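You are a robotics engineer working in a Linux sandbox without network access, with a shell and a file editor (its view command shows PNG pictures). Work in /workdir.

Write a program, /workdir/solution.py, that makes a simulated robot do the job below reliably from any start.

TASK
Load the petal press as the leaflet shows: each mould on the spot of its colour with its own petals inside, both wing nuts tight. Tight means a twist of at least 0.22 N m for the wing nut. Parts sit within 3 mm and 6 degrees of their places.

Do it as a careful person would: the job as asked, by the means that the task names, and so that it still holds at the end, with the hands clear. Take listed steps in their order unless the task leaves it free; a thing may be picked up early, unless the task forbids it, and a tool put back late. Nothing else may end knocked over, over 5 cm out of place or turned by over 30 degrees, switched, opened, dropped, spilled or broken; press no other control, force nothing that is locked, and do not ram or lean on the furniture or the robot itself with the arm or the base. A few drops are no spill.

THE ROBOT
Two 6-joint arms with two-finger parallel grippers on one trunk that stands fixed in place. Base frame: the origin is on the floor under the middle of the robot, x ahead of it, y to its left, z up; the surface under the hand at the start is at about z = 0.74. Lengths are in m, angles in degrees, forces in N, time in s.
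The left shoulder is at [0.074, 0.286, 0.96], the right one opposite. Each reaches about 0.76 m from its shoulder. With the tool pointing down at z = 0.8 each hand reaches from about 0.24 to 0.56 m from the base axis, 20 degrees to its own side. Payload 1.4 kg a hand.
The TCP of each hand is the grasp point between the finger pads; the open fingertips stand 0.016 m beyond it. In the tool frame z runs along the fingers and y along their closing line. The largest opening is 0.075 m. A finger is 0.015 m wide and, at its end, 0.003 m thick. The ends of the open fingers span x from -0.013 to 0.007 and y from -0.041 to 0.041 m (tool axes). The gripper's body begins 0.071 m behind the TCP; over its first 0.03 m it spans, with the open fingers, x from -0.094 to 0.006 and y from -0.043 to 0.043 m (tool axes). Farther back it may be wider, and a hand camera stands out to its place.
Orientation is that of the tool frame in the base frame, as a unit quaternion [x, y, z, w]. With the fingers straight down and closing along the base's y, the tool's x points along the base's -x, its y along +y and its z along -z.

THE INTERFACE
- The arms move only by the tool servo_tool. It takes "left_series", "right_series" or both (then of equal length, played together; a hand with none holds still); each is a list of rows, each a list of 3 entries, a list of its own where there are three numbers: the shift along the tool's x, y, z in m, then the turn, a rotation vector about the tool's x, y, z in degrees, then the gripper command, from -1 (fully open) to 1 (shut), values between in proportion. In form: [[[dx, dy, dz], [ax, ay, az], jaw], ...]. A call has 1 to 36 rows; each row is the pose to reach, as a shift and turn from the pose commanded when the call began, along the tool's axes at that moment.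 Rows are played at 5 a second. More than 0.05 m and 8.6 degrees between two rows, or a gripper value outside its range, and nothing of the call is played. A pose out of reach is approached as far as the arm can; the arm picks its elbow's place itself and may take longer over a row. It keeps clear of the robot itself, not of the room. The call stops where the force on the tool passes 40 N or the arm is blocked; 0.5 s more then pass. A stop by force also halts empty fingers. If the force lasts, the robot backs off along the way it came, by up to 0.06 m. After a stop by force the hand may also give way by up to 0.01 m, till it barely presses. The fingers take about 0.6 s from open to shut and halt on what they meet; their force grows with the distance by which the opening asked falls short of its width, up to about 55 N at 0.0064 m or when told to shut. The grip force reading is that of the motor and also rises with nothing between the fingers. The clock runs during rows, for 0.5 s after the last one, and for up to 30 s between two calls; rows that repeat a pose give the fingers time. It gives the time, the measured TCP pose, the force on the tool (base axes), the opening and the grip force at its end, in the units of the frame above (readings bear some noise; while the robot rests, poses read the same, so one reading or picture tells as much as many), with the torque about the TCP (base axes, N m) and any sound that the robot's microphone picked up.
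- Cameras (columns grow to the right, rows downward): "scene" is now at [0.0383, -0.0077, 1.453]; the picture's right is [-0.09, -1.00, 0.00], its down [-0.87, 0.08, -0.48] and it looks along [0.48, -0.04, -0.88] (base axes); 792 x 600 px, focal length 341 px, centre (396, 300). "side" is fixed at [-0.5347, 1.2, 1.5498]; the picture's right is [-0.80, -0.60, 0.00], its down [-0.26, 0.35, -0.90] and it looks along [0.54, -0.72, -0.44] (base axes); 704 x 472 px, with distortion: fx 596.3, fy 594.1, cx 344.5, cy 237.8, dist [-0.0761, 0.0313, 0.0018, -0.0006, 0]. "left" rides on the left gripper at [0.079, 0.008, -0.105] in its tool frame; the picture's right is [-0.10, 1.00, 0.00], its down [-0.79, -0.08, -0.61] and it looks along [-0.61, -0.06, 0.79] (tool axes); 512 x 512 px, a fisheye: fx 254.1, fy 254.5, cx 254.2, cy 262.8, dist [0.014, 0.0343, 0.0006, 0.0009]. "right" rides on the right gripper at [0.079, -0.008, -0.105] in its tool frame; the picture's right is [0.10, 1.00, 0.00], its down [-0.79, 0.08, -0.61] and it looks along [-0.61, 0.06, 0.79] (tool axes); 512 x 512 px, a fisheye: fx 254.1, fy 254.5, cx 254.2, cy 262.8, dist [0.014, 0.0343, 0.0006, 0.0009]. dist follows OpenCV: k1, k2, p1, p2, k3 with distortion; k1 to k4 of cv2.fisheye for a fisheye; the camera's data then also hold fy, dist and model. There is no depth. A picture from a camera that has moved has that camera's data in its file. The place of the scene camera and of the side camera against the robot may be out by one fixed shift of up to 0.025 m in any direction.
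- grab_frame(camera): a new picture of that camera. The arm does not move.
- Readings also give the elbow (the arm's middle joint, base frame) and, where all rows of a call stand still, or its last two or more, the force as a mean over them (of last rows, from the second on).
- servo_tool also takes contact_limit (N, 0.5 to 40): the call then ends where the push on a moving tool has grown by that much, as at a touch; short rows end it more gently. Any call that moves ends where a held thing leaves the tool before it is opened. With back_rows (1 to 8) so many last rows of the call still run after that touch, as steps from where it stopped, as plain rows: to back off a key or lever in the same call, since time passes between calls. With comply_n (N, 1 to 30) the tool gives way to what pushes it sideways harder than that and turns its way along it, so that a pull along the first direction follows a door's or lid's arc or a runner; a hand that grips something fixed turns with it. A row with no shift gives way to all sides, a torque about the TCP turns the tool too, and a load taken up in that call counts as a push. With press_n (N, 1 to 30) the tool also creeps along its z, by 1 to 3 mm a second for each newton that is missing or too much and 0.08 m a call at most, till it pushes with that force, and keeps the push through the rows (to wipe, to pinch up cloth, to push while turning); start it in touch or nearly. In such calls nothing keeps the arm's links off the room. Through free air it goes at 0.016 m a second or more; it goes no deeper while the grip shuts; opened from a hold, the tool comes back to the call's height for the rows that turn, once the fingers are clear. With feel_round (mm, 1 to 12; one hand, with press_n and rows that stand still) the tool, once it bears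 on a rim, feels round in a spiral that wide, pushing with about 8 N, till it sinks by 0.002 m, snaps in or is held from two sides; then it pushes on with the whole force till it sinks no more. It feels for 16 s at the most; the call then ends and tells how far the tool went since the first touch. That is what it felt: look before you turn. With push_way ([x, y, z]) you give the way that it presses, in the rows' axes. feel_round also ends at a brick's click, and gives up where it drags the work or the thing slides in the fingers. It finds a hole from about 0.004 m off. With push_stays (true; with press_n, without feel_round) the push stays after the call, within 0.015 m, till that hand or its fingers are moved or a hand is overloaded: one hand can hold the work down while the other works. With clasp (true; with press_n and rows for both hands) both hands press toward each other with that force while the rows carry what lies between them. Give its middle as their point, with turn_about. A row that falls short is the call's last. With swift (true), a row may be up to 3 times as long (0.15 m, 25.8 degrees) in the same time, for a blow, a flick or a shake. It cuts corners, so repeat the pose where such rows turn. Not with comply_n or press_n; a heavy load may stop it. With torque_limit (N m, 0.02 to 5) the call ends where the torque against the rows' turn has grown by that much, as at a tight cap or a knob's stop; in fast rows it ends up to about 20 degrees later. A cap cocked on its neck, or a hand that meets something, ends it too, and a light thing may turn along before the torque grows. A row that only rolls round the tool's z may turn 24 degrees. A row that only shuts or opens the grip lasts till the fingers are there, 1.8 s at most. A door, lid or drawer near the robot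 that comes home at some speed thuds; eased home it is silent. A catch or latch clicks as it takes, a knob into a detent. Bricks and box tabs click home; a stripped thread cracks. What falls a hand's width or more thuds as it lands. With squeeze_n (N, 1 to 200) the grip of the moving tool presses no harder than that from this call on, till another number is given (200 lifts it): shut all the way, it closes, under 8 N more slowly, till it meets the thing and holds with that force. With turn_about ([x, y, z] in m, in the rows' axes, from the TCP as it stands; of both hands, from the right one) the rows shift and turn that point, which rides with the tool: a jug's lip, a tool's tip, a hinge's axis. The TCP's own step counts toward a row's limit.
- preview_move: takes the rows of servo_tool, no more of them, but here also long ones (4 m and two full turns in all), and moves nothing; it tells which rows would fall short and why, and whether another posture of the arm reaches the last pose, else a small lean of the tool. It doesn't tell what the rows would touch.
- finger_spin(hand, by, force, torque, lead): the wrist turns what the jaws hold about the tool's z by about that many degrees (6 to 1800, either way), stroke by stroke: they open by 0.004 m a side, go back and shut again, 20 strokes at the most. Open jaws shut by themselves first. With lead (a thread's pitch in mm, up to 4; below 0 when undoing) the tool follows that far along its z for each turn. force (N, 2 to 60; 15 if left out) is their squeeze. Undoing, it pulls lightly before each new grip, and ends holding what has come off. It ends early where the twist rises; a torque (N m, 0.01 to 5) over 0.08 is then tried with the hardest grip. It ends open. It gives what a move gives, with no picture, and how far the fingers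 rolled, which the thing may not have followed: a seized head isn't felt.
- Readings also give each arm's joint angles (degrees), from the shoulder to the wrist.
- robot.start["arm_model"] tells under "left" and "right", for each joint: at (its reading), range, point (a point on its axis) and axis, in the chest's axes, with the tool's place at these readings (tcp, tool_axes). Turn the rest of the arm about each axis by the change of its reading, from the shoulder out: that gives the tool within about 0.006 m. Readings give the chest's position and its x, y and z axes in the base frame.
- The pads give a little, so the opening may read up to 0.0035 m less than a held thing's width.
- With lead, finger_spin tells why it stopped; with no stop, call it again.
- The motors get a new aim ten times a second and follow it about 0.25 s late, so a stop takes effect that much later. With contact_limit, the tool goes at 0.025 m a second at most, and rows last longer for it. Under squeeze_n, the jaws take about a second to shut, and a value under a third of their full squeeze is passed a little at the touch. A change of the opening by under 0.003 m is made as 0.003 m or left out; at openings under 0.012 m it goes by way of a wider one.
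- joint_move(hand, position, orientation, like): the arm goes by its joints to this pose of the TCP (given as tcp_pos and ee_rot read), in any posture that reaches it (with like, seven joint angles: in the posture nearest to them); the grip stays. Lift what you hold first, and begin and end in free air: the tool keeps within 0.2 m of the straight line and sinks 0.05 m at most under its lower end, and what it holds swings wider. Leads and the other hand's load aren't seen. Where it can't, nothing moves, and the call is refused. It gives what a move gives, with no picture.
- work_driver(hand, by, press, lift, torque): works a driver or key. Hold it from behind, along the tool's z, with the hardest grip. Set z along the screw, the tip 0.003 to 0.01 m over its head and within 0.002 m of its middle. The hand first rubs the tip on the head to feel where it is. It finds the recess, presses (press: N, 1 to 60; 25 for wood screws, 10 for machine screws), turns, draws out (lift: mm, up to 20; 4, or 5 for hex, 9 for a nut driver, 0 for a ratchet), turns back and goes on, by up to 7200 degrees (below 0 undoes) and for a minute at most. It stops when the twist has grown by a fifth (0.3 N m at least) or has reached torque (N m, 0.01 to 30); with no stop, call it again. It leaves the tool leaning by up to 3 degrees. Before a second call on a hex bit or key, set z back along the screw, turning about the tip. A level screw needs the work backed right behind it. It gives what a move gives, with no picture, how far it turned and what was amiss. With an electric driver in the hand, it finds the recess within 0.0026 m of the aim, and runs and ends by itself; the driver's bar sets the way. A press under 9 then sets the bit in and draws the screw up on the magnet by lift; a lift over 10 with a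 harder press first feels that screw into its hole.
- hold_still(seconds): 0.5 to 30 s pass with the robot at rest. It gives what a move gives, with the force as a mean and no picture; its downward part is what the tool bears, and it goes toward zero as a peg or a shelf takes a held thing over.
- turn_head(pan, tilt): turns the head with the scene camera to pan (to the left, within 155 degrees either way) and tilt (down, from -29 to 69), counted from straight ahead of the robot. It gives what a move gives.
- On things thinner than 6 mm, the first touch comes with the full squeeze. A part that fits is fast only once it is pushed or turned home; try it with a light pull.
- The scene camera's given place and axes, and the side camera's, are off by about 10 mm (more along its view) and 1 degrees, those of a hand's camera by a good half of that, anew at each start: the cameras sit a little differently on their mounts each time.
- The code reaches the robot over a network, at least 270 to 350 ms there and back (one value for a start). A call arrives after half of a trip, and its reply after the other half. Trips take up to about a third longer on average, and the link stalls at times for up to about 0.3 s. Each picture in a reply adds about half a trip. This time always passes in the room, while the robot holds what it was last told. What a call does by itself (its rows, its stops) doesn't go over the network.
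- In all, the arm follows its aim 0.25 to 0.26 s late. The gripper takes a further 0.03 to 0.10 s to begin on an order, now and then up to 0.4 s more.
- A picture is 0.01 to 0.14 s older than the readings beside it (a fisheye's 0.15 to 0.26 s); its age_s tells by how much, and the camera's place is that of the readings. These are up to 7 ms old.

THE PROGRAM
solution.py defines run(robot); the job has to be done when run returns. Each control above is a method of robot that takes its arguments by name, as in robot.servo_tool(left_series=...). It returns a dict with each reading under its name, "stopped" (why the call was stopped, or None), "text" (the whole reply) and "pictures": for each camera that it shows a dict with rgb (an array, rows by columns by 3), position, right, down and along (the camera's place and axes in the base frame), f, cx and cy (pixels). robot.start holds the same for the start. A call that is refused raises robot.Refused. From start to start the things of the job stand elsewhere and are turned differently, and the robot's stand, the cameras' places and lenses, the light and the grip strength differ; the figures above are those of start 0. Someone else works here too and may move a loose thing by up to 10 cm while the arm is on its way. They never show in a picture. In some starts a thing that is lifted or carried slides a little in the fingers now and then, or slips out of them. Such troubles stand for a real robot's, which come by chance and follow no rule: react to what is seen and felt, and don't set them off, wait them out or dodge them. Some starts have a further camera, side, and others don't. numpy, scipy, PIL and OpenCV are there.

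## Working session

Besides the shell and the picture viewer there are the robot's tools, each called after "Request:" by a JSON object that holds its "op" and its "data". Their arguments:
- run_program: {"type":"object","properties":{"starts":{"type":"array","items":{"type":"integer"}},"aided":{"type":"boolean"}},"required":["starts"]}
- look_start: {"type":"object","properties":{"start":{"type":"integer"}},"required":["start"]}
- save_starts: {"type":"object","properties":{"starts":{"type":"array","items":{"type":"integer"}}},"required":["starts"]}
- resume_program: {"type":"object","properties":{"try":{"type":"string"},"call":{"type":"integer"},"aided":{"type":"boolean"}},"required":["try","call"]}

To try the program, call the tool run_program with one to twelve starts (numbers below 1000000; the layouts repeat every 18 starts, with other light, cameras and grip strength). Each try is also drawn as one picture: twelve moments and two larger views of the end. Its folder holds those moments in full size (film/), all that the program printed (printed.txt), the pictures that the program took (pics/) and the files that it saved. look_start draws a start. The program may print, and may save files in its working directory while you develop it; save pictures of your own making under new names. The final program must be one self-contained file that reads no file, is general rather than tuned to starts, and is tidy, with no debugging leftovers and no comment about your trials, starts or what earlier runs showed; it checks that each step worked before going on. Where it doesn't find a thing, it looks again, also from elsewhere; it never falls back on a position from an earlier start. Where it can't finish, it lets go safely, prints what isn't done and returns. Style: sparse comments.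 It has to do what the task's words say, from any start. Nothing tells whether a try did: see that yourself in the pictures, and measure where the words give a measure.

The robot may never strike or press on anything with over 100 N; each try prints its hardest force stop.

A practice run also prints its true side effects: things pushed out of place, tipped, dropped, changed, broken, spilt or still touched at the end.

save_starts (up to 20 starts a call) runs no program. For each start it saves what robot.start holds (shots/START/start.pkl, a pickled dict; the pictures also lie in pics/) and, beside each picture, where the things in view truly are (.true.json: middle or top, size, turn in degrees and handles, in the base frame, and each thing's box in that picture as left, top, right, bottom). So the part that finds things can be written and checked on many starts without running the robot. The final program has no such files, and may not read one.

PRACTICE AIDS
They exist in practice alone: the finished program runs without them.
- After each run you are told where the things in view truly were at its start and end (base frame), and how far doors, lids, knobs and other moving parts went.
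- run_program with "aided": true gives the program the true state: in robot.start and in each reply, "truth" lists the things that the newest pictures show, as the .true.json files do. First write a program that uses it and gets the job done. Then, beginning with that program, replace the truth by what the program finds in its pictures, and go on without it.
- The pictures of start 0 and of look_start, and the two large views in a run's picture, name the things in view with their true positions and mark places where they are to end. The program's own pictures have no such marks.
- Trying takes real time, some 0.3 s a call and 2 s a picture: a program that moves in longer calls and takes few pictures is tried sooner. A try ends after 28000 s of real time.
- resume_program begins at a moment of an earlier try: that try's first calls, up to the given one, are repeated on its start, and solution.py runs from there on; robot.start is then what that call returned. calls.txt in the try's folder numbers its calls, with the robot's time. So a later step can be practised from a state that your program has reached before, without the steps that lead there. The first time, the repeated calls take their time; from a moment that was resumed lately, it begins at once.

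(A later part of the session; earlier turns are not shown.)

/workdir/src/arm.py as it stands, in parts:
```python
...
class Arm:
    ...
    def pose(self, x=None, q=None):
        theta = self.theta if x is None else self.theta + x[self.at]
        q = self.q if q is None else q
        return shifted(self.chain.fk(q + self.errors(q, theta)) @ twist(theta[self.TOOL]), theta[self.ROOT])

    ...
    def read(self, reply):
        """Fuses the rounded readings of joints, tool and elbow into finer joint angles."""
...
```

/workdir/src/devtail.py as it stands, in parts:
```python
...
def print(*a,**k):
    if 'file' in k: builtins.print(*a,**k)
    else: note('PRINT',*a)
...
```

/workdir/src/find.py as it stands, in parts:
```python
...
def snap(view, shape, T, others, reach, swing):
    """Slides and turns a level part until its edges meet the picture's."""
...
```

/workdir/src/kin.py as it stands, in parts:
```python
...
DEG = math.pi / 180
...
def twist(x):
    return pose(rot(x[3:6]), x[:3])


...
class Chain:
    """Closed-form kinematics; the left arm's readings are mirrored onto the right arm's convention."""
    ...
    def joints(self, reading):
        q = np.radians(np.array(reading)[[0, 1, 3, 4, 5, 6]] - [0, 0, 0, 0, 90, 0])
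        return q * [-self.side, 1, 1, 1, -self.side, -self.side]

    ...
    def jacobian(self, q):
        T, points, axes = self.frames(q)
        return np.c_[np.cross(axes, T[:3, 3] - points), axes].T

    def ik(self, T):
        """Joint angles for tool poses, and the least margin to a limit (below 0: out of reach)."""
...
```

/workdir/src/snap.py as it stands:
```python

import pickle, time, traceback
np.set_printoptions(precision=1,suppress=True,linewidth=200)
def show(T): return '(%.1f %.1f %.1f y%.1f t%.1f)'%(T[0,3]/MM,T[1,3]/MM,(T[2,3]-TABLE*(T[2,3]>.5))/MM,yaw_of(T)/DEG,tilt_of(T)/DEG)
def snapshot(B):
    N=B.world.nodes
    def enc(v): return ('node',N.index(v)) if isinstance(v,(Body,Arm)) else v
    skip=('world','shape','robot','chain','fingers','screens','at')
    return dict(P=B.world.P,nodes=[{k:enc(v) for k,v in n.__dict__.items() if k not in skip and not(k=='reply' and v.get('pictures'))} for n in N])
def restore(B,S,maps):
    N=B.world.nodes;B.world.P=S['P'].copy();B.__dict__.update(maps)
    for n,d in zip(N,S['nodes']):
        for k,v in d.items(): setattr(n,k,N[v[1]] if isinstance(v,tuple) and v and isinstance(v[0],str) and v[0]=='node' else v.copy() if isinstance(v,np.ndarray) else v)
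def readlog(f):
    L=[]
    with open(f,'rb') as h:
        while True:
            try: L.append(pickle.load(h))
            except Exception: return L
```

```bash
cd /workdir && ls runs && ls runs/007_start0 && cat runs/007_start0/notes.txt | grep -v " track\| rest " | cut -c1-190 | head -150
```

```text
002_start7
003_start7
004_start0
004_start1
004_start13
004_start3
004_start6
004_start9
005_start2
005_start7
006_start8
007_start0
007_start9
calls.txt
film
film.png
log.pkl
notes.txt
pics
printed.txt
solution.py
4 t6 seek base 0.78 (399.8 -100.0 0.0 y-88.9 t0.0)
4 t6 seek white lid 0.8 (533.9 184.2 0.0 y-143.3 t0.0)
4 t6 seek blue lid 0.78 (370.9 346.9 0.0 y-46.9 t0.0)
4 t6 seek teal lid 0.8 (358.0 205.4 0.0 y-62.3 t0.0)
4 t6 seek yellow lid 0.74 (298.8 337.9 0.0 y-1.6 t0.0)
4 t6 seek white lower mould 0.86 (449.3 191.9 0.0 y-44.6 t0.0)
4 t6 seek blue lower mould 0.83 (413.2 97.4 0.0 y27.8 t0.0)
4 t6 seek teal lower mould 0.82 (473.3 282.3 0.0 y92.4 t0.0)
4 t6 seek yellow lower mould 0.82 (322.5 118.2 0.0 y-99.8 t0.0)
4 t6 seek clamp bar 0.9 (319.8 -122.2 0.0 y-89.9 t0.0)
4 t6 seek pink petals 0.82 (404.6 -352.7 16.0 y-79.4 t0.0)
4 t6 seek red petals 0.84 (420.1 -453.7 16.0 y-88.3 t0.0)
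4 t6 seek orange petals 0.71 (397.6 -301.3 16.0 y-78.1 t0.0)
4 t6 seek purple petals 0.84 (412.5 -404.0 16.0 y-81.8 t0.0)
4 t6 seek sleeve 1 0.95 (262.6 -329.8 0.0 y0.0 t0.0)
4 t6 seek sleeve 2 0.94 (265.0 -280.6 0.0 y0.0 t0.0)
4 t6 seek washer 1 0.97 (271.6 -173.8 0.0 y0.0 t0.0)
4 t6 seek washer 2 0.89 (313.1 -305.6 0.0 y0.0 t0.0)
4 t6 seek nut 1 0.91 (514.4 -352.3 0.0 y106.3 t0.0)
4 t6 seek nut 2 0.91 (317.2 -484.8 0.0 y-12.0 t0.0)
17 t52 PLAN white lower mould left 0 0.05 0.8 True (463.2 198.6 -0.0 y-45.1 t0.0) (410.1 -26.2 15.4 y-88.8 t0.0)
21 t63 pick white lower mould off [-0.3  0.9 -2.2] [-0.2 -0.1 -0.3] support 0.81
23 t66 pick white lower mould off [-1.4  0.7 -1.4] [-0.3 -0.1  0.2] support 0.86
25 t70 pick white lower mould off [ 1.1 -0.9  1.8] [ 0.1  0.3 -0. ] support 0.82
26 t73 width 53.7 54.0 26.8
29 t81 held white lower mould [-2.9 -0.5 11.7] [0.1 0.6 0.5] support 0.81 in hand [ 1.  -0.  25.1]
31 t85 held white lower mould [-0.6 -0.8  5.8] [ 0.   0.1 -0.1] support 0.88 in hand [ 1.  -0.  25.2]
33 t89 held white lower mould [-0.8 -0.1  5. ] [-0.   0.1 -0.1] support 0.85 in hand [ 1.  -0.  25.2]
35 t93 held white lower mould [ 1.2 -1.7  5.7] [-0.2 -0.1 -0.1] support 0.86 in hand [ 1.  -0.  25.2]
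37 t97 held white lower mould [ 0.1  1.3 12.4] [ 0.3 -0.1 -0. ] support 0.75 in hand [ 1.  -0.  25.2]
38 t102 down [2.9 4.8]
39 t110 wiggled 0.0 [5.  4.4]
40 t110 held white lower mould [2.2 3.4 4.7] [ 0.8 -0.5 -0. ] support 0.83 in hand [ 1.  -0.  25.2]
41 t119 wiggled 0.0 [4.3 5.2]
42 t119 held white lower mould [3.  3.1 4.8] [ 1.  -0.6  0. ] support 0.83 in hand [ 1.1 -0.  25.2]
43 t119 held white lower mould [2.9 3.1 4.8] [ 1.  -0.7  0. ] support 0.81 in hand [ 1.1 -0.  25.2]
46 t124 RESULT white lower mould True [3.3 2.8 3.9] [ 1.1 -2.2 -0.4] support 0.94
46 t124 PLAN blue lower mould left 8 0.05 1.4 True (422.3 100.6 0.0 y27.3 t0.0) (406.5 -75.6 15.4 y-88.7 t0.1)
50 t137 pick blue lower mould off [ 0.1  1.  -0.4] [-0.   0.1 -0.1] support 0.92
51 t140 width 53.5 54.0 27.1
54 t150 held blue lower mould [-1.2  0.9 17.6] [-0.2 -0.4  0.2] support 0.47 in hand [ 2.  -0.1 23.4]
56 t153 held blue lower mould [-1.2 -0.6  4.7] [ 0.1  0.6 -0. ] support 0.54 in hand [ 1.9 -0.1 23.6]
58 t157 held blue lower mould [ 0.1 -0.7  8.4] [-0.2 -0.1 -0. ] support 0.52 in hand [ 1.8 -0.1 23.6]
59 t163 down [0.8 1.5]
60 t163 held blue lower mould [0.8 1.  2.6] [ 0.4 -0.3  0. ] support 0.52 in hand [ 1.8 -0.1 23.7]
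63 t167 RESULT blue lower mould True [0.4 1.  0.3] [-0.1  0.1 -0.1] support 0.89
63 t167 PLAN teal lower mould left 23 0.05 3.2 True (484.9 293.1 -0.0 y92.3 t0.0) (407.9 -125.4 15.4 y-88.7 t0.1)
68 t183 pick teal lower mould off [ 1.2 -0.7 -0.9] [ 0.3 -0.   0.1] support 0.86
69 t186 width 53.5 54.0 26.7
73 t198 held teal lower mould [-0.4 -0.4 11.6] [ 0.4 -0.5  0.1] support 0.69 in hand [ 7.1 -0.  22.7]
75 t202 held teal lower mould [-2.1  0.9  6.4] [0.1 0.7 0.3] support 0.57 in hand [ 7.2 -0.  22.7]
77 t206 held teal lower mould [-0.3 -0.7  5.4] [-0.1  0.1 -0.1] support 0.62 in hand [ 7.2 -0.  22.7]
78 t211 down [0.8 0.5]
79 t211 held teal lower mould [1.  0.  1.2] [ 0.2 -0.   0.2] support 0.63 in hand [ 7.2 -0.1 22.8]
82 t215 RESULT teal lower mould True [0.8 0.  0.1] [ 0.1 -0.2 -0.1] support 0.83
82 t215 PLAN yellow lower mould right 8 0.05 1.0 True (329.8 121.5 0.0 y-98.3 t0.0) (409.0 -175.2 15.4 y-88.8 t0.1)
88 t240 pick yellow lower mould off [-1.1 -0.7 -3.5] [-0.1 -0.1 -0.2] support 0.88
90 t244 pick yellow lower mould off [ 0.7 -1.1  1.2] [ 0.1  0.  -0.1] support 0.92
92 t248 pick yellow lower mould off [-1.7  1.1 -0. ] [-0.2 -0.2  0.1] support 0.89
93 t250 width 53.5 54.0 27.8
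96 t258 held yellow lower mould [-1.1 -1.4 13.5] [-0.7  0.4 -0.4] support 0.84 in hand [ 0.7  0.1 24.1]
98 t262 held yellow lower mould [ 1.4 -0.1  6.8] [-0.3  0.  -0.1] support 0.83 in hand [ 0.8  0.1 24.1]
100 t266 held yellow lower mould [ 0.8 -0.6  7.3] [-0.2 -0.1 -0.2] support 0.82 in hand [ 0.8  0.1 24.1]
102 t270 held yellow lower mould [-0.1  0.5  9.7] [ 0.1  0.  -0. ] support 0.88 in hand [ 0.7  0.2 24.2]
103 t275 down [1.6 0.2]
104 t275 held yellow lower mould [-0.1  1.4  0.6] [ 0.1 -0.2 -0. ] support 0.9 in hand [ 0.7  0.2 24.2]
107 t279 RESULT yellow lower mould True [-0.2  1.5  0.1] [0. 0. 0.] support 0.93
107 t279 PLAN pink petals left -40 0.04 inf True (413.3 -359.3 16.0 y-79.8 t0.0) (405.5 -26.0 28.0 y-88.8 t0.1)
107 t279 PLAN red petals left -40 0.04 inf True (429.9 -462.3 16.0 y-88.2 t0.0) (408.0 -75.6 27.9 y-88.8 t0.1)
107 t279 PLAN orange petals left -40 0.03 inf True (406.9 -307.2 16.0 y-80.4 t0.0) (409.0 -125.2 27.9 y-88.8 t0.1)
107 t279 PLAN purple petals left -40 0.04 inf True (421.7 -411.1 16.0 y-81.0 t0.0) (409.0 -174.8 27.9 y-88.8 t0.1)
107 t279 PLAN white lid left 23 0.04 3.5 True (547.6 191.3 -0.0 y-142.7 t0.0) (405.5 -26.0 35.0 y-88.8 t0.1)
113 t300 pick white lid off [-0.7 -0.1  1.6] [-0.4 -0.3  0.1] support 0.92
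115 t304 pick white lid off [-1.2  0.4  0.7] [-0.4 -0.3  0.1] support 0.93
116 t306 width 43.1 44.0 26.2
119 t315 held white lid [-0.4  0.2 14.5] [ 0.4  0.7 -0.1] support 0.5 in hand [ 1.7  0.  22.1]
121 t319 held white lid [-0.9  0.8  8.8] [0.2 0.1 0.2] support 0.52 in hand [ 1.7  0.  21.9]
123 t323 held white lid [ 0.5 -0.6 10.8] [-0.1  0.1 -0.3] support 0.53 in hand [ 1.8  0.  21.9]
125 t327 held white lid [ 1.  -0.1 11.1] [ 0.1 -0.1 -0. ] support 0.55 in hand [ 1.8  0.1 21.8]
127 t331 held white lid [-0.8  0.7 10.2] [0.  0.4 0.3] support 0.54 in hand [ 1.8  0.1 21.8]
128 t336 down [6.9 8.6]
129 t344 wiggled 0.0 [9.4 7.5]
130 t344 held white lid [7.7 6.2 8.3] [ 1.3 -1.8  0.2] support 0.44 in hand [ 1.8  0.  21.8]
131 t353 wiggled 0.0 [10.2  8. ]
132 t353 held white lid [7.9 6.2 7.9] [ 1.3 -1.7 -0.2] support 0.41 in hand [ 1.8  0.  21.8]
132 t353 PRINT white lid is not seen in the hand
135 t362 seek white lid 0.3 (384.4 650.6 0.0 y155.8 t0.0)
136 t362 seek white lid 0.3 (384.4 650.6 0.0 y155.8 t0.0)
137 t362 seek white lid 0.3 (384.4 650.6 0.0 y155.8 t0.0)
138 t362 seek white lid 0.3 (384.4 650.6 0.0 y155.8 t0.0)
139 t362 seek white lid 0.3 (384.4 650.6 0.0 y155.8 t0.0)
139 t362 PLAN blue lid left 8 0.05 1.3 True (378.2 357.3 0.0 y-46.6 t0.0) (405.3 -76.3 34.9 y-88.8 t0.1)
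143 t382 pick blue lid off [ 1.4 -0.3 -0.1] [ 0.1  0.3 -0.1] support 0.94
144 t385 width 53.2 54.0 26.4
147 t394 held blue lid [-1.  -1.1 17.3] [-0.   0.2 -0. ] support 0.64 in hand [ 2.7 -0.  20.6]
149 t397 held blue lid [-0.6  0.6 11.1] [0.3 0.1 0.1] support 0.74 in hand [ 2.8 -0.  20.5]
151 t401 held blue lid [-0.2  0.2 12.9] [ 0.2 -0.   0.1] support 0.74 in hand [ 2.8 -0.  20.4]
152 t407 down [6.8 9.2]
153 t415 wiggled 0.0 [5.4 8. ]
154 t415 held blue lid [4.2 3.5 8.5] [ 1.1 -0.8 -0.1] support 0.42 in hand [ 2.8 -0.  20.5]
155 t423 wiggled 0.0 [6.8 7.4]
156 t423 held blue lid [5.9 2.1 6.8] [ 0.9 -1.4  0.1] support 0.39 in hand [ 2.8 -0.  20.5]
156 t423 PRINT blue lid is not seen in the hand
159 t434 seek white lid 0.3 (384.4 652.1 0.0 y156.2 t0.0)
159 t434 seek blue lid 0.0 None
160 t434 seek white lid 0.3 (384.4 652.1 0.0 y156.2 t0.0)
160 t434 seek blue lid 0.0 None
161 t434 seek white lid 0.3 (384.4 652.1 0.0 y156.2 t0.0)
161 t434 seek blue lid 0.0 None
162 t434 seek white lid 0.3 (384.4 652.1 0.0 y156.2 t0.0)
162 t434 seek blue lid 0.0 None
163 t434 seek white lid 0.3 (384.4 652.1 0.0 y156.2 t0.0)
163 t434 seek blue lid 0.0 None
163 t434 PLAN teal lid left 23 0.05 2.7 True (362.7 212.2 -0.0 y-61.9 t0.0) (405.5 -125.3 34.9 y-88.9 t0.1)
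167 t453 pick teal lid off [ 1.  -0.7 -0.7] [0.  0.  0.1] support 0.94
168 t455 width 53.2 54.0 26.0
171 t464 held teal lid [ 0.2 -0.1 18.2] [ 0.2 -1.3  0.1] support 0.73 in hand [ 5.5  0.  20. ]
173 t468 held teal lid [-0.2 -0.2 10.5] [0.3 0.5 0.2] support 0.6 in hand [ 5.7  0.1 19.9]
174 t473 down [6.7 6.9]
175 t481 wiggled 0.0 [6.3 6.2]
176 t481 held teal lid [4.8 4.5 7.5] [ 0.5 -1.3  0.1] support 0.79 in hand [ 5.8  0.  19.9]
177 t490 wiggled 0.0 [7.4 8.1]
178 t490 held teal lid [5.7 4.1 7.7] [ 0.9 -1.1 -0.2] support 0.51 in hand [ 5.9  0.  19.7]
179 t490 held teal lid [5.6 4.1 7.7] [ 0.9 -0.9 -0.3] support 0.58 in hand [ 6.  -0.  19.6]
182 t495 RESULT teal lid True [7.3 5.5 0.7] [-7.8 -1.3  2.8] support 0.68
182 t495 PLAN yellow lid left 0 0.04 4.8 False (302.8 346.9 0.0 y-3.1 t0.0) (300.0 60.0 0.0 y-30.0 t0.0)
187 t512 pick yellow lid off [ 0.9  1.1 -0.4] [ 0.1 -0.   0. ] support 0.95
188 t514 width 43.3 44.0 26.6
191 t521 held yellow lid [-0.8  3.1  9.1] [0.8 0.3 0.1] support 0.95 in hand [-2.   0.  19.7]
192 t526 down [1.5 0.1]
195 t530 RESULT yellow lid False [1.8 0.7 0. ] [ 0.   0.  -0.1] support 0.99
195 t530 PLAN yellow lid right 0 0.05 1.0 True (301.2 59.3 -0.0 y-30.1 t0.0) (405.8 -175.4 34.9 y-88.9 t0.1)
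201 t552 pick yellow lid off [-0.3  2.1 -0.5] [-0.2  0.   0.2] support 0.89
203 t556 pick yellow lid off [-0.6 -0.6 -0.5] [-0.  -0.1 -0.1] support 0.86
204 t558 width 53.2 54.0 26.2
207 t566 held yellow lid [-1.4  2.2 19. ] [-0.3  3.   0.7] support 0.67 in hand [-0.2 -0.2 20.5]
209 t570 held yellow lid [-0.6 -0.4 11.9] [ 0.1  0.1 -0. ] support 0.76 in hand [-0.5 -0.1 20.8]
210 t576 down [4.1 9.3]
211 t584 wiggled 0.0 [4.9 9.3]
212 t584 held yellow lid [5.4 0.9 9.5] [ 0.5 -1.3 -0.2] support 0.85 in hand [-0.7 -0.  21.1]
213 t592 wiggled 0.0 [5.5 9.5]
214 t592 held yellow lid [4.4 1.5 9.2] [ 0.6 -1.3  0. ] support 0.8 in hand [-0.9  0.  21.2]
215 t592 held yellow lid [4.2 1.5 9. ] [ 0.6 -1.2 -0. ] support 0.83 in hand [-1.   0.  21.4]
218 t598 RESULT yellow lid True [2.1 2.1 0.3] [-5.2 -0.1 -2.8] support 0.71
218 t598 PLAN sleeve 1 right 0 0.02 1.0 True (265.0 -335.2 0.0 y-14.9 t0.0) (406.5 -225.4 15.4 y-13.9 t0.2)
222 t610 pick sleeve 1 off [ 0.5 -0.2  0.1] [-0.   0.   0.1] support 0.97
223 t612 width 15.8 18.0 55.3
226 t619 held sleeve 1 [ 0.5 -0.2 79.5] [-0.3 -0.2  0.1] support 0.97 in hand [-0.6  0.1 36.2]
228 t623 held sleeve 1 [ 0.7 -0.9 71.3] [-0.2 -0.4  0. ] support 0.94 in hand [-0.8  0.1 36.2]
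230 t627 held sleeve 1 [-0.1  1.2 72.1] [ 0.3 -0.1  0.2] support 0.98 in hand [-0.9  0.1 36.3]
```

View /workdir/runs/007_start0/film.png

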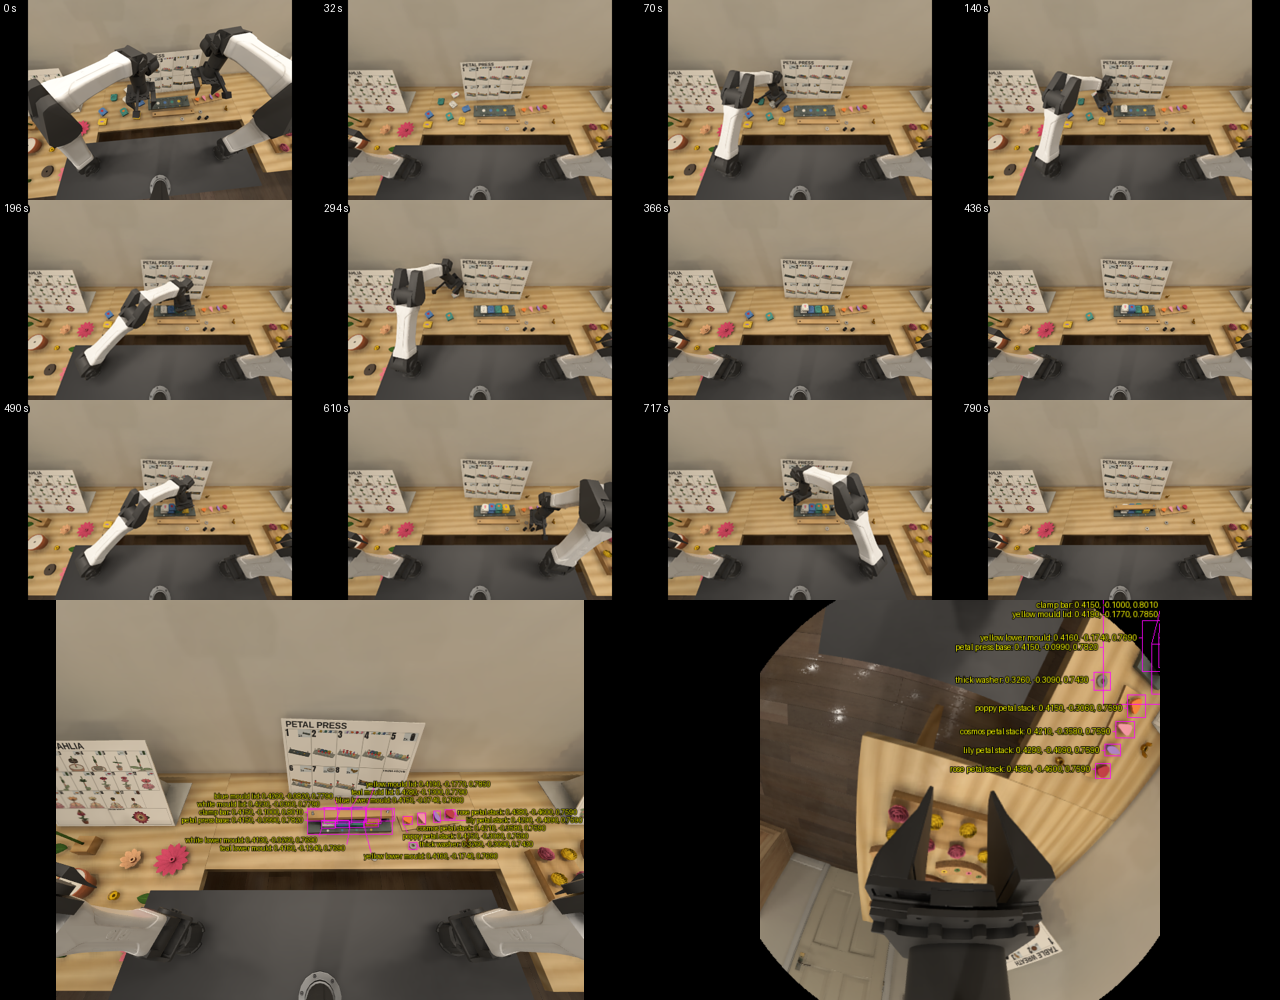

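```bash
cd /workdir && cat off.py t1.py t4.py lay.py mont.py; cat runs/007_start0/notes.txt | grep " rest " | cut -c1-190 | head -60; sed -n 1,12p runs/007_start0/calls.txt | cut -c1-300; ls runs/007_start0/pics | head -5; cat src/probe4.py
```

```text
from dev import *
def finger(s,m=0):
    lv=lambda d,y0,y1:[(x,s*y,16-d+(m if d==0 else 0)) for x in(6+m,-7.9-.9*d-m) for y in(y0-m,y1+m)]
    return Shape().solid(lv(0,-.5,1.56)+lv(26.8,.65,6.5),'black',0).solid(lv(26.8,.65,6.5)+lv(85,2,34),'black',0).done()
FM=[finger(1,1),finger(-1,1)]
PALM=Shape().solid(prism(rectangle(-94,10,-55,55),-110,-60),'black',0).solid(prism(circle(36,-44,0,12),-230,-100),'black',0).done()
def grip(T,w): return [(f,T@pose(p=(0,s*w/2,0))) for f,s in zip(FM,(1,-1))]+[(PALM,T)]
COL=['white','blue','teal','yellow']
def base(p):
    h,rs,rd,yd,xs,r,hr,px,py,ch,ox,oy,top,L,W,pt=p
    s=Shape().solid(prism(rectangle(-L,L,-W,W),0,h),'slate')
    for k,c in enumerate(COL):
        x=pt*(k-1.5);s.mark(circle(rs,x,0,32),h,c,'slate').mark(circle(rd,x,yd),h,c,'slate')
        for g in(1,-1): s.solid(prism([(x+g*px,py),(x+g*(px-ch),py),(x+g*px,py-ch)],h,hr),'slate')
        if k<3: s.solid(prism(rectangle(x+px,x+pt-px,-py,py),h,hr),'slate')
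    for g in(1,-1):
        s.solid(prism(rectangle(g*(1.5*pt+px),g*ox,-py,py),h,hr),'slate').solid(prism(rectangle(-ox,ox,g*py,g*oy),h,hr),'slate')
        s.solid(prism(circle(r,g*xs,0,16),h,top),'steel')
    return s.done()
def outl(w,l,c): return mirrored([(w,-l),(w,l-c),(w-c,l)])
def lid(p,c):
    w,l,ch,h,hx,hy,r=p
    return Shape().solid(prism(outl(w,l,ch),0,h),c).mark(circle(r,hx,hy,12),h,'hole',c).mark(circle(r,-hx,hy,12),h,'hole',c).done()
def lower(p,c):
    w,l,ch,h,hx,hy,r,rt,zt=p
    s=Shape().solid(prism(outl(w,l,ch),0,h),c)
    for g in(1,-1): s.solid(np.r_[prism(circle(r,g*hx,hy,12),h,zt-2)],'steel').solid(np.r_[at(circle(r,g*hx,hy,12),zt-2),at(circle(rt,g*hx,hy,12),zt)],'steel')
    return s.done()
def bar(p):
    l,w,h,x,r=p
    return Shape().solid(prism(rectangle(-l,l,-w,w),0,h),'beech').mark(circle(r,x),h,'hole','beech').mark(circle(r,-x),h,'hole','beech').done()
def sleeve(p): return Shape().solid(prism(circle(p[0]),0,p[1]),'black').mark(circle(p[2]),p[1],'hole','black').done()
def washer(p): return Shape().solid(prism(circle(p[0]),0,p[1]),'steel').mark(circle(p[2]),p[1],'hole','steel').done()
PAR=dict(base=[12,11.2,4.5,-37,125,3.8,15,23,28,9,102,32,84,145,42.5],lid=[22,27,9,14,16,-20,2.5],lower=[22,27,9,16,16,-20,1.9,1.2,27],bar=[142,16,14,125,4.7],sleeve=[9,34,4.8],washer=[12,6,4.8])
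if os.path.exists('par.pkl'): PAR.update(pickle.load(open('par.pkl','rb')))
def kind(n):
    c=n.split()[0]
    if 'base' in n: return 'base',base
    if 'lid' in n: return 'lid',lambda p:lid(p,c)
    if 'lower' in n: return 'lower',lambda p:lower(p,c)
    for k,f in(('bar',bar),('sleeve',sleeve),('washer',washer)):
        if k in n: return k,f
    return None,None
from lay import truth
def load(s,i):
    mounts=pickle.load(open('mounts.pkl','rb'))
    L=[e for e in pickle.load(open(f'runs/004_start{s}/log.pkl','rb')) if e['kind']=='pic' and e['h']!='scene'][:-4]
    for e in L: e['C']=mounts[2*i+(e['h']=='right')]
    return L
STARTS=(0,1,3,6,9,13)
from dev import *
from lay import truth
class Fake:
    def grab_frame(self,camera): return dict(pictures={camera:self.pic})
def cmp(B,tr):
    o=[]
    for b in B.parts:
        n={'base':'petal press base','pink petals':'cosmos petal stack','red petals':'rose petal stack','orange petals':'poppy petal stack','purple petals':'lily petal stack'}.get(b.name,b.name.replace(' lid',' mould lid'))
        if n in tr and b.known: T=b.pose();o.append('%.0f,%.0f,%.0f'%(*((T[:2,3]-tr[n]['centre'][:2])/MM),wrap(yaw_of(T)/DEG-tr[n]['yaw'],180 if b.kind=='bar' else 360)))
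        elif not b.known: o.append('NO '+b.name)
    print(' '.join(o))
OUT=[]
for s in map(int,sys.argv[1:]):
    import dev
    N=[];dev.note=lambda *a:N.append(a)
    R=Fake();R.start=pickle.load(open(f'shots/{s}/start.pkl','rb'));B=Bench(R);tr=truth(s)
    L=[e for e in pickle.load(open(f'runs/004_start{s}/log.pkl','rb')) if e['kind']=='pic']
    t=time.time();R.pic=L[0]['pic'];B.survey();print('start',s,round(time.time()-t,1),[float(a[2]) for a in N],N[-1][4]);cmp(B,tr);N.clear()
    t=time.time();O=[]
    for e in L[1:25]:
        a=B.arms[e['h']=='right'];a.read(e['r']);R.pic=e['pic'];v=B.look(a);O.append((v.pose,[(n.pose()) for _,n in a.screens]))
    print(round((time.time()-t)/24,2),' '.join('%.2f%s'%(a[2],[m for m in a[4] if m[0]!='petal board'] or '') for a in N));cmp(B,tr)
    pickle.dump((O,[(b.name,b.kind,b.pose()) for b in B.parts+[B.board]]),open(f'/tmp/t1_{s}.pkl','wb'))
from dev import *
from lay import truth
import dev
dev.note=lambda *a:None
class Fake: pass
NM={'base':'petal press base','pink petals':'cosmos petal stack','red petals':'rose petal stack','orange petals':'poppy petal stack','purple petals':'lily petal stack','sleeve 1':'stop sleeve','washer 1':'thick washer'}
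for s in map(int,sys.argv[1:]):
    R=Fake();R.start=pickle.load(open(f'shots/{s}/start.pkl','rb'));B=Bench(R);tr=truth(s)
    for b in B.parts:
        n=NM.get(b.name,b.name.replace(' lid',' mould lid'))
        if n in tr: b.put(flat(*tr[n]['centre'][:2],tr[n]['foot_top_z'][0],tr[n]['yaw']*DEG),1e-3)
    B.on_map=lambda P:P;bx=B.base.pose()[0,3];B.wall=bx+.22
    X=(CORNER[0]+np.arange(CELLS[0])*CELL)[:,None]+np.zeros(CELLS);Y=CORNER[1]+np.arange(CELLS[1])*CELL
    B.from_edge=X-(bx-.17);B.from_tall=np.where(abs(Y-B.base.pose()[1,3])<.2,bx+.075-X,.1)
    o=[];t=time.time()
    for grp,z in((B.lowers,0),(B.petals,12.5),(B.lids,19.5),(B.sleeves[:1]*2,0),([B.bar],34),(B.washers[:1]*2,48)):
        for k,b in enumerate(grp):
            if not b.known: o.append('?');continue
            x={4:PITCH*(k-1.5),2:STUD*(2*k-1),1:0}[len(grp)];seat=B.base.pose()@flat(x*MM,0,(PLATE+z)*MM)
            m=Planner(B,b).plan(seat);d='%s%d/%.0f'%(m.arm.name[0],m.grip.lean/DEG,m.cost)
            if not m.final:
                old=b.local;b.local=m.end;m=Planner(B,b).plan(seat);b.local=old;d+='>%s%d'%(m.arm.name[0],m.grip.lean/DEG)+'!'*(not m.final)
            o.append(d+'x'*(m.grip.cost==.7))
            if len(grp)!=2: b.local=seat
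        o.append('|')
    print(s,round(time.time()-t,1),' '.join(o))
import json,glob,pickle,sys,numpy as np,cv2
def truth(s):
    T={}
    for f in glob.glob(f'shots/{s}/pics/*.true.json'):
        for t in json.load(open(f))['things']: T[t['name']]=t
    return T
if __name__=='__main__':
  L=np.array([0.06,0.3]);R=np.array([0.06,-0.3])
  ims=[]
  for s in range(18):
    T=truth(s);b=T['petal press base'];c=np.array(b['centre'][:2]);a=np.radians(b['yaw']);u=np.array([np.cos(a),np.sin(a)]);u*=np.sign(u[1])
    d=lambda p,S:int(1000*np.linalg.norm(np.array(p[:2])-S))
    print(s,'studs/pockets L/R',' '.join(f'{d(c+u*k,L)}/{d(c+u*k,R)}' for k in(.125,.075,.025,-.025,-.075,-.125)),
      '| moulds',sorted(min(d(t['centre'],L),d(t['centre'],R)) for n,t in T.items() if 'mould' in n),'| petals',max(d(t['centre'],R) for n,t in T.items() if 'stack' in n))
    p=pickle.load(open(f'shots/{s}/start.pkl','rb'))['pictures']['scene']
    X,Y=np.meshgrid(np.arange(0.85,0.12,-0.0025),np.arange(0.75,-0.85,-0.0025),indexing='ij')
    P=np.stack([X,Y,0*X+0.745],-1)-p['position'];z=P@p['along']
    m=cv2.remap(p['rgb'][...,::-1],(p['f']*(P@p['right'])/z+p['cx']).astype('f'),(p['f']*(P@p['down'])/z+p['cy']).astype('f'),cv2.INTER_CUBIC)
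    for S in (L,R): cv2.circle(m,(int((0.75-S[1])/.0025),int((0.85-S[0])/.0025)),int(.535/.0025),(0,0,255),1)
    cv2.putText(m,str(s),(5,25),0,0.9,(0,0,255),2);ims.append(m)
  from mont import mont
  mont(ims,'a.png',3,1,flip=False)
import sys,cv2,numpy as np
def mont(files,out,cols=2,scale=1.9,crop=None,flip=True):
    ims=[]
    for f in files:
        m=cv2.imread(f) if isinstance(f,str) else f
        if crop: m=m[crop[1]:crop[3],crop[0]:crop[2]]
        m=cv2.resize(m,None,fx=scale,fy=scale,interpolation=cv2.INTER_CUBIC)
        if flip: m=m[::-1,::-1].copy()
        if isinstance(f,str): cv2.putText(m,f.split('/')[-1],(5,18),0,0.6,(0,255,255),2)
        ims.append(m)
    h=max(m.shape[0] for m in ims);w=max(m.shape[1] for m in ims)
    M=np.zeros((h*((len(ims)+cols-1)//cols),w*cols,3),np.uint8)
    for i,m in enumerate(ims): M[i//cols*h:i//cols*h+m.shape[0],i%cols*w:i%cols*w+m.shape[1]]=m
    cv2.imwrite(out,M)
5 t14 rest [-0.  -0.   0.2  0.  -0.1 -0.1] [-1.1 -0.3 -0.6]
7 t19 rest [ 0.1  0.1 -0.   0.1  0.   0. ] [-0.3  0.4 -0.5]
9 t26 rest [-0.   0.1  0.1 -0.2 -0.1 -0.1] [ 0.4  0.1 -0.8]
12 t39 rest [ 0.   0.2  0.1  0.2 -0.   0. ] [-1.3  1.1 -1.5]
14 t45 rest [ 0.   0.   0.   0.2  0.  -0.1] [-0.8  0.1  0. ]
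16 t52 rest [-0.  -0.  -0.  -0.2 -0.2  0. ] [ 0.9 -0.6  0.2]
18 t57 rest [-0.  -0.1  0.2 -0.4 -0.1 -0. ] [ 0.8 -0.1 -0.3]
20 t63 rest [ 0.   0.2  0.2 -0.   0.1  0.1] [-1.6  0.6 -2. ]
22 t66 rest [ 0.   0.1  0.2 -0.2  0.2 -0.1] [-0.8 -0.3 -1.2]
24 t70 rest [-0.  -0.1 -0.1  0.1  0.1  0. ] [ 0.8 -0.5  1.4]
28 t81 rest [-0.  -0.1  0.3 -0.2 -0.1 -0.2] [-0.3  0.4 -0.4]
30 t85 rest [ 0.   0.   0.4 -0.3  0.   0.1] [-0.4  1.  -1.9]
32 t89 rest [ 0.1  0.2  0.2 -0.4  0.   0.2] [ 0.7  0.8 -2.6]
34 t93 rest [-0.1  0.2  0.2 -0.3  0.3  0. ] [-1.4 -1.  -2.4]
36 t97 rest [ 0.1 -0.3 -0.2  0.5  0.   0.1] [0.4 0.4 3.4]
47 t132 rest [-0.1  0.2 -0.6  0.3 -0.2 -0.1] [ 1.5 -1.2  0.7]
49 t137 rest [-0.1  0.1 -0.2  0.  -0.1 -0. ] [ 0.9 -0.6 -0.1]
53 t150 rest [ 0.1 -0.3  0.1  0.2  0.1 -0. ] [0.4 1.  2. ]
55 t153 rest [-0.1  0.2  0.  -0.1 -0.1 -0.1] [-0.4 -0.4 -1.4]
57 t157 rest [ 0.1 -0.1  0.3 -0.1  0.1 -0. ] [-0.4  0.8 -0.3]
65 t178 rest [-0.1 -0.3 -0.2  0.4 -0.2 -0. ] [ 0.3 -0.4  2.6]
67 t183 rest [ 0.1  0.  -0.   0.1  0.  -0.1] [-0.6  1.  -0.1]
72 t198 rest [ 0.   0.1  0.1 -0.1  0.1  0.1] [-0.4  0.4 -1.7]
74 t202 rest [-0.   0.   0.3 -0.1 -0.3 -0.1] [ 0.1  1.1 -1.5]
76 t206 rest [ 0.   0.2  0.1 -0.1  0.3  0.2] [-0.7  0.1 -2.2]
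85 t235 rest [-0.  -0.   1.  -0.5 -0.1 -0.1] [-1.4 -2.2 -4.2]
87 t240 rest [ 0.2  0.   0.9 -0.7  0.1  0.3] [-2.  -0.7 -3.8]
89 t244 rest [ 0.  -0.1 -0.   0.1 -0.   0.2] [-0.3  0.   1.1]
91 t248 rest [ 0.1 -0.2  0.9 -0.3  0.2 -0.1] [-1.6 -2.  -1.8]
95 t258 rest [-0.1  0.3 -0.5  0.3 -0.1  0. ] [ 0.8  0.  -0.3]
97 t262 rest [-0.2  0.2 -0.   0.  -0.  -0. ] [-0.2 -1.2 -1. ]
99 t266 rest [ 0.   0.1 -0.   0.1  0.   0.1] [-0.6 -0.3 -0.8]
101 t270 rest [-0.1 -0.2 -0.2  0.3  0.1 -0. ] [ 0.5 -0.4  1.9]
110 t295 rest [ 0.1 -0.3  0.  -0.3  0.  -0. ] [1.9 0.1 2.2]
112 t300 rest [ 0.   0.1 -0.6  1.   0.1  0.1] [-0.4  0.3  1.5]
114 t304 rest [ 0.1  0.1 -0.3  0.7  0.1  0.2] [-1.5  0.8  0.1]
118 t315 rest [-0.1 -0.1  0.4 -0.4 -0.1 -0.3] [-0.7  0.  -0.7]
120 t319 rest [ 0.   0.2  0.1 -0.2 -0.1 -0.1] [ 0.1  0.1 -1.6]
122 t323 rest [ 0.   0.1 -0.2  0.2  0.   0.2] [0.  0.1 0.1]
124 t327 rest [ 0.1 -0.1  0.1 -0.3  0.1  0.1] [ 0.7 -0.4  0.6]
126 t331 rest [-0.1  0.3 -0.5  0.5 -0.2 -0.2] [-0.1 -0.1 -0.4]
140 t377 rest [ 0.  -0.1 -0.3 -0.1  0.1 -0.1] [2.6 0.1 1.6]
142 t382 rest [-0.1 -0.2 -0.  -0.1  0.1  0.1] [ 1.2 -0.5  0.9]
146 t394 rest [ 0.   0.   0.4 -0.3  0.2  0.1] [-0.4  0.2 -2. ]
148 t397 rest [ 0.  -0.1  0.1 -0.  -0.   0.1] [0.  0.2 0.4]
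150 t401 rest [ 0.  -0.6  0.6 -0.2 -0.  -0.1] [0.1 0.5 2.3]
164 t448 rest [-0.   0.  -0.2  0.2 -0.   0.2] [ 0.5 -0.1  0.3]
166 t453 rest [-0.1  0.1 -0.3  0.   0.  -0.2] [ 1.4 -0.8  0.4]
170 t464 rest [-0.  -0.   0.2  0.   0.1  0. ] [-1.1  0.5 -0.8]
172 t468 rest [ 0.  -0.  -0.1  0.1 -0.2 -0.1] [0.8 0.1 0.9]
184 t507 rest [ 0.   0.1 -0.6  0.4 -0.1  0. ] [1.8 0.9 1.2]
186 t512 rest [-0.1  0.2 -0.4  0.2 -0.   0. ] [1.4 0.3 0. ]
190 t521 rest [ 0.  -0.   0.1 -0.1 -0.2 -0.1] [ 0.2  0.7 -0.3]
198 t547 rest [-0.   0.1 -0.3  0.4 -0.2 -0.3] [-0.2  0.1  0.3]
200 t552 rest [-0.   0.3 -0.5  0.1 -0.  -0.2] [ 1.1  1.8 -0.3]
202 t556 rest [-0.1 -0.1  0.3 -0.3  0.   0. ] [ 0.3 -0.8 -0.6]
206 t566 rest [ 0.1 -0.1 -0.1 -0.  -0.1  0.1] [0.8 1.4 1.3]
208 t570 rest [ 0.2 -0.2  0.   0.3  0.1  0.1] [-0.8  0.3  1.7]
219 t605 rest [ 0.   0.2 -0.2 -0.1  0.   0. ] [ 0.9 -0.2 -0.4]
221 t610 rest [-0.   0.1 -0.1  0.   0.1 -0. ] [ 0.7 -0.3 -0. ]
1 2.6 s joint_move
2 4.6 s joint_move
3 6.0 s turn_head
4 6.3 s grab_frame
5 13.9 s servo_tool
6 14.2 s grab_frame
7 19.2 s servo_tool
8 19.5 s grab_frame
9 26.5 s servo_tool
10 26.9 s grab_frame
11 32.4 s servo_tool
12 39.3 s servo_tool
000_left.json
000_left.png
000_right.json
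000_right.png
000_scene.json
import time, pickle, os
LOG=[]
def run(robot):
    np.set_printoptions(precision=4,suppress=True)
    r=robot.start
    ch={'left':Chain(1),'right':Chain(-1)}
    cmd={};last=[r]
    def jm(h,T):
        r=robot.joint_move(hand=h,position=T[:3,3].tolist(),orientation=Rotation.from_matrix(T[:3,:3]).as_quat().tolist())
        cmd[h]=T;last[0]=r
    def grab(c):
        r=robot.grab_frame(camera=c)
        LOG.append(dict(kind='pic',h=c,pic=dict(r['pictures'][c]),r=last[0],truth=r.get('truth')))
        print([(t['centre'],t['yaw']) for t in r['truth'] if 'base' in t['name']])
    def lin(d,n,jaw,hs=('left','right'),**k):
        a={}
        for h in hs:
            v=cmd[h][:3,:3].T@np.array(d);a[h+'_series']=[[(v*(i+1)/n).tolist(),[0,0,0],jaw] for i in range(n)]
            cmd[h]=shifted(cmd[h],d)
        r=robot.servo_tool(**a,**k);last[0]=r
        print(r['stopped'],[(r[h+'_tcp_pos'],r[h+'_wrist_force'],r[h+'_width']) for h in hs])
        return r
    jm('right',pose(DOWN,(0.38,-0.18,0.98)));lin((0,0,0),2,1,['right'])
    H=rot_axis(0,-90*DEG)@DOWN
    jm('left',pose(H,(0.31,-0.02,0.93)))
    jm('right',pose(rot_axis(1,-0.2)@DOWN,(0.40,-0.05,0.985)));grab('right')
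    lin((0,0,0),2,1,['left']);grab('right')
    jm('left',pose(H@rot_axis(2,90*DEG),(0.31,-0.02,0.915)));grab('right')
    lin((0,0,0),2,-1,['left']);grab('right');grab('side')
    jm('right',pose(DOWN,(0.38,-0.18,0.98)))
    jm('left',pose(DOWN,(0.404,0.123,0.87)))
    jm('right',pose(DOWN,(0.408,-0.127,0.87)))
    lin((0,0,0),2,-1)
    lin((0,0,-0.08),8,-1);grab('left');grab('right')
    lin((0,0,0),4,1,squeeze_n=20)
    for k in range(4): lin((-0.015,0,0),5,1)
    grab('scene')
    lin((0,0,0),3,-1)
    lin((0,0,0.08),4,-1)
    jm('right',pose(DOWN,(0.30,-0.40,0.80)))
    r=lin((0,0,-0.06),15,1,['right'],contact_limit=4);print(r['text'])
    grab('right')
    lin((0,0,0),3,1,['right'])
    lin((0,0,0.02),3,1,['right'])
    pickle.dump(LOG,open('log.pkl','wb'))
```

```bash
cd /workdir && cat src/probe3.py && cat > an12.py <<'E'
from dev import *
exec(open('src/snap.py').read())
np.set_printoptions(precision=2,suppress=True,linewidth=200)
for s in (0,9):
    L=[e for e in readlog(f'runs/007_start{s}/log.pkl') if e['call'] in('servo_tool','joint_move')]
    for h in('left','right'):
        ch=Chain(1 if h=='left' else -1);cmd=None;X=[];Y=[]
        for e in L:
            a,r=e['args'],e['reply']
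            if e['call']=='joint_move':
                if a['hand']==h: cmd=pose(Rotation.from_quat(a['orientation']).as_matrix(),a['position'])
                continue
            if h+'_series' not in a: continue
            row=a[h+'_series'][-1];cmd=cmd@twist(np.r_[row[0],np.radians(row[1])])
            q=ch.joints(r[h+'_joint angles']);qc=ch.ik(cmd)[0]
            X.append(q-qc);Y.append(ch.jacobian(q).T@np.r_[r[h+'_wrist_force'],r[h+'_moment']])
        X=np.array(X);Y=np.array(Y)
        print(s,h,len(X))
        for j in range(6):
            k,b=np.polyfit(X[:,j],Y[:,j],1);print('  j',j,'k %.1f b %.2f res %.2f  sdX %.2f deg mean %.2f'%(k,b,np.std(Y[:,j]-k*X[:,j]-b),np.std(X[:,j])/DEG,np.median(X[:,j])/DEG))
E
python an12.py; cat runs/005_start2/printed.txt | head -80
```

```text
import time, pickle, os
LOG=[]
def run(robot):
    r=robot.start
    ch={'left':Chain(1),'right':Chain(-1)}
    cmd={}
    rng=np.random.default_rng(int(r['left_tcp_pos'][0]*1e4))
    def play(h,qs,tag):
        rows=[]
        for q in qs:
            x=untwist(inv(cmd[h])@ch[h].fk(q));rows.append([x[:3].tolist(),np.degrees(x[3:]).tolist(),-1])
        r=robot.servo_tool(**{h+'_series':rows})
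        cmd[h]=ch[h].fk(qs[-1])
        LOG.append(dict(kind='move',h=h,q=qs[-1],r=r,n=len(rows),tag=tag))
    for h in ch:
        T=ch[h].fk(np.radians([75*ch[h].side,-5,110,75,0,0]))
        if h=='right': T=pose(rot_axis(2,0.3)@rot_axis(1,-0.15)@DOWN,(0.40,-0.1,0.88))
        r=robot.joint_move(hand=h,position=T[:3,3].tolist(),orientation=Rotation.from_matrix(T[:3,:3]).as_quat().tolist())
        cmd[h]=T
    q0=ch[h].ik(T)[0]
    f=np.radians([0.22,0.7,-0.55,0.65,0.55,0.42])
    for a in list(np.arange(0.1,2.05,0.1))+list(np.arange(1.9,-1.05,-0.1)):
        play(h,[q0+a*DEG*np.sign(f)],'ramp')
    for k in range(10):
        for tag in 'ABCDEF':
            q=q0+rng.uniform(-1,1,6)*DEG
            if tag=='A': s=[a*(-1)**i for i,a in enumerate(np.linspace(2,0,8))]
            if tag=='B': s=[a*(-1)**i for i,a in enumerate(np.linspace(2.2,0.8,16))]+[0]
            if tag=='C': s=[a*(-1)**(i//2) for i,a in enumerate(np.linspace(1.6,0.7,16))]+[0]
            if tag=='D': s=[a*(-1)**i for i,a in enumerate(np.linspace(3,1,10))]+[0]
            if tag=='E': s=[-3,-3,-1,1,0]
            if tag=='F': s=[-3,-3,-1,-0.3,0.2,0.6,0.85,1,1,0]
            play(h,[q+a*f for a in s],tag)
    pickle.dump(LOG,open('log.pkl','wb'))
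0 left 91
  j 0 k 8.6 b -0.05 res 0.25  sdX 0.13 deg mean 0.04
  j 1 k 23.7 b 0.34 res 1.21  sdX 0.48 deg mean 0.09
  j 2 k 40.1 b 0.38 res 1.84  sdX 0.62 deg mean 0.17
  j 3 k 32.5 b 0.42 res 1.52  sdX 0.44 deg mean -0.05
  j 4 k 6.6 b 0.01 res 0.11  sdX 0.20 deg mean 0.02
  j 5 k -10.0 b -0.06 res 0.19  sdX 0.17 deg mean -0.03
0 right 73
  j 0 k 61.3 b -0.03 res 0.31  sdX 0.22 deg mean 0.01
  j 1 k 67.8 b -0.09 res 0.93  sdX 1.34 deg mean 0.13
  j 2 k 46.2 b -0.06 res 1.54  sdX 0.76 deg mean 0.10
  j 3 k 17.3 b 0.03 res 1.21  sdX 1.38 deg mean -0.10
  j 4 k 7.0 b -0.01 res 0.09  sdX 0.73 deg mean -0.08
  j 5 k 15.2 b 0.03 res 0.16  sdX 0.24 deg mean -0.09
9 left 154
  j 0 k 5.2 b 0.00 res 0.27  sdX 0.81 deg mean 0.01
  j 1 k 40.1 b -0.28 res 1.33  sdX 1.21 deg mean 0.19
  j 2 k 17.9 b 0.21 res 1.63  sdX 1.58 deg mean 0.18
  j 3 k 7.4 b -0.00 res 1.21  sdX 1.89 deg mean -0.09
  j 4 k -1.0 b 0.03 res 0.14  sdX 0.58 deg mean -0.01
  j 5 k 2.7 b -0.02 res 0.17  sdX 0.71 deg mean 0.01
9 right 33
  j 0 k -6.6 b 0.01 res 0.29  sdX 0.12 deg mean 0.02
  j 1 k 27.2 b 0.17 res 0.82  sdX 0.26 deg mean 0.16
  j 2 k 164.5 b -0.30 res 1.13  sdX 0.35 deg mean 0.07
  j 3 k -23.1 b -0.09 res 1.05  sdX 0.36 deg mean -0.09
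  j 4 k 26.0 b -0.01 res 0.12  sdX 0.14 deg mean -0.01
  j 5 k 13.0 b 0.00 res 0.16  sdX 0.16 deg mean -0.00
```

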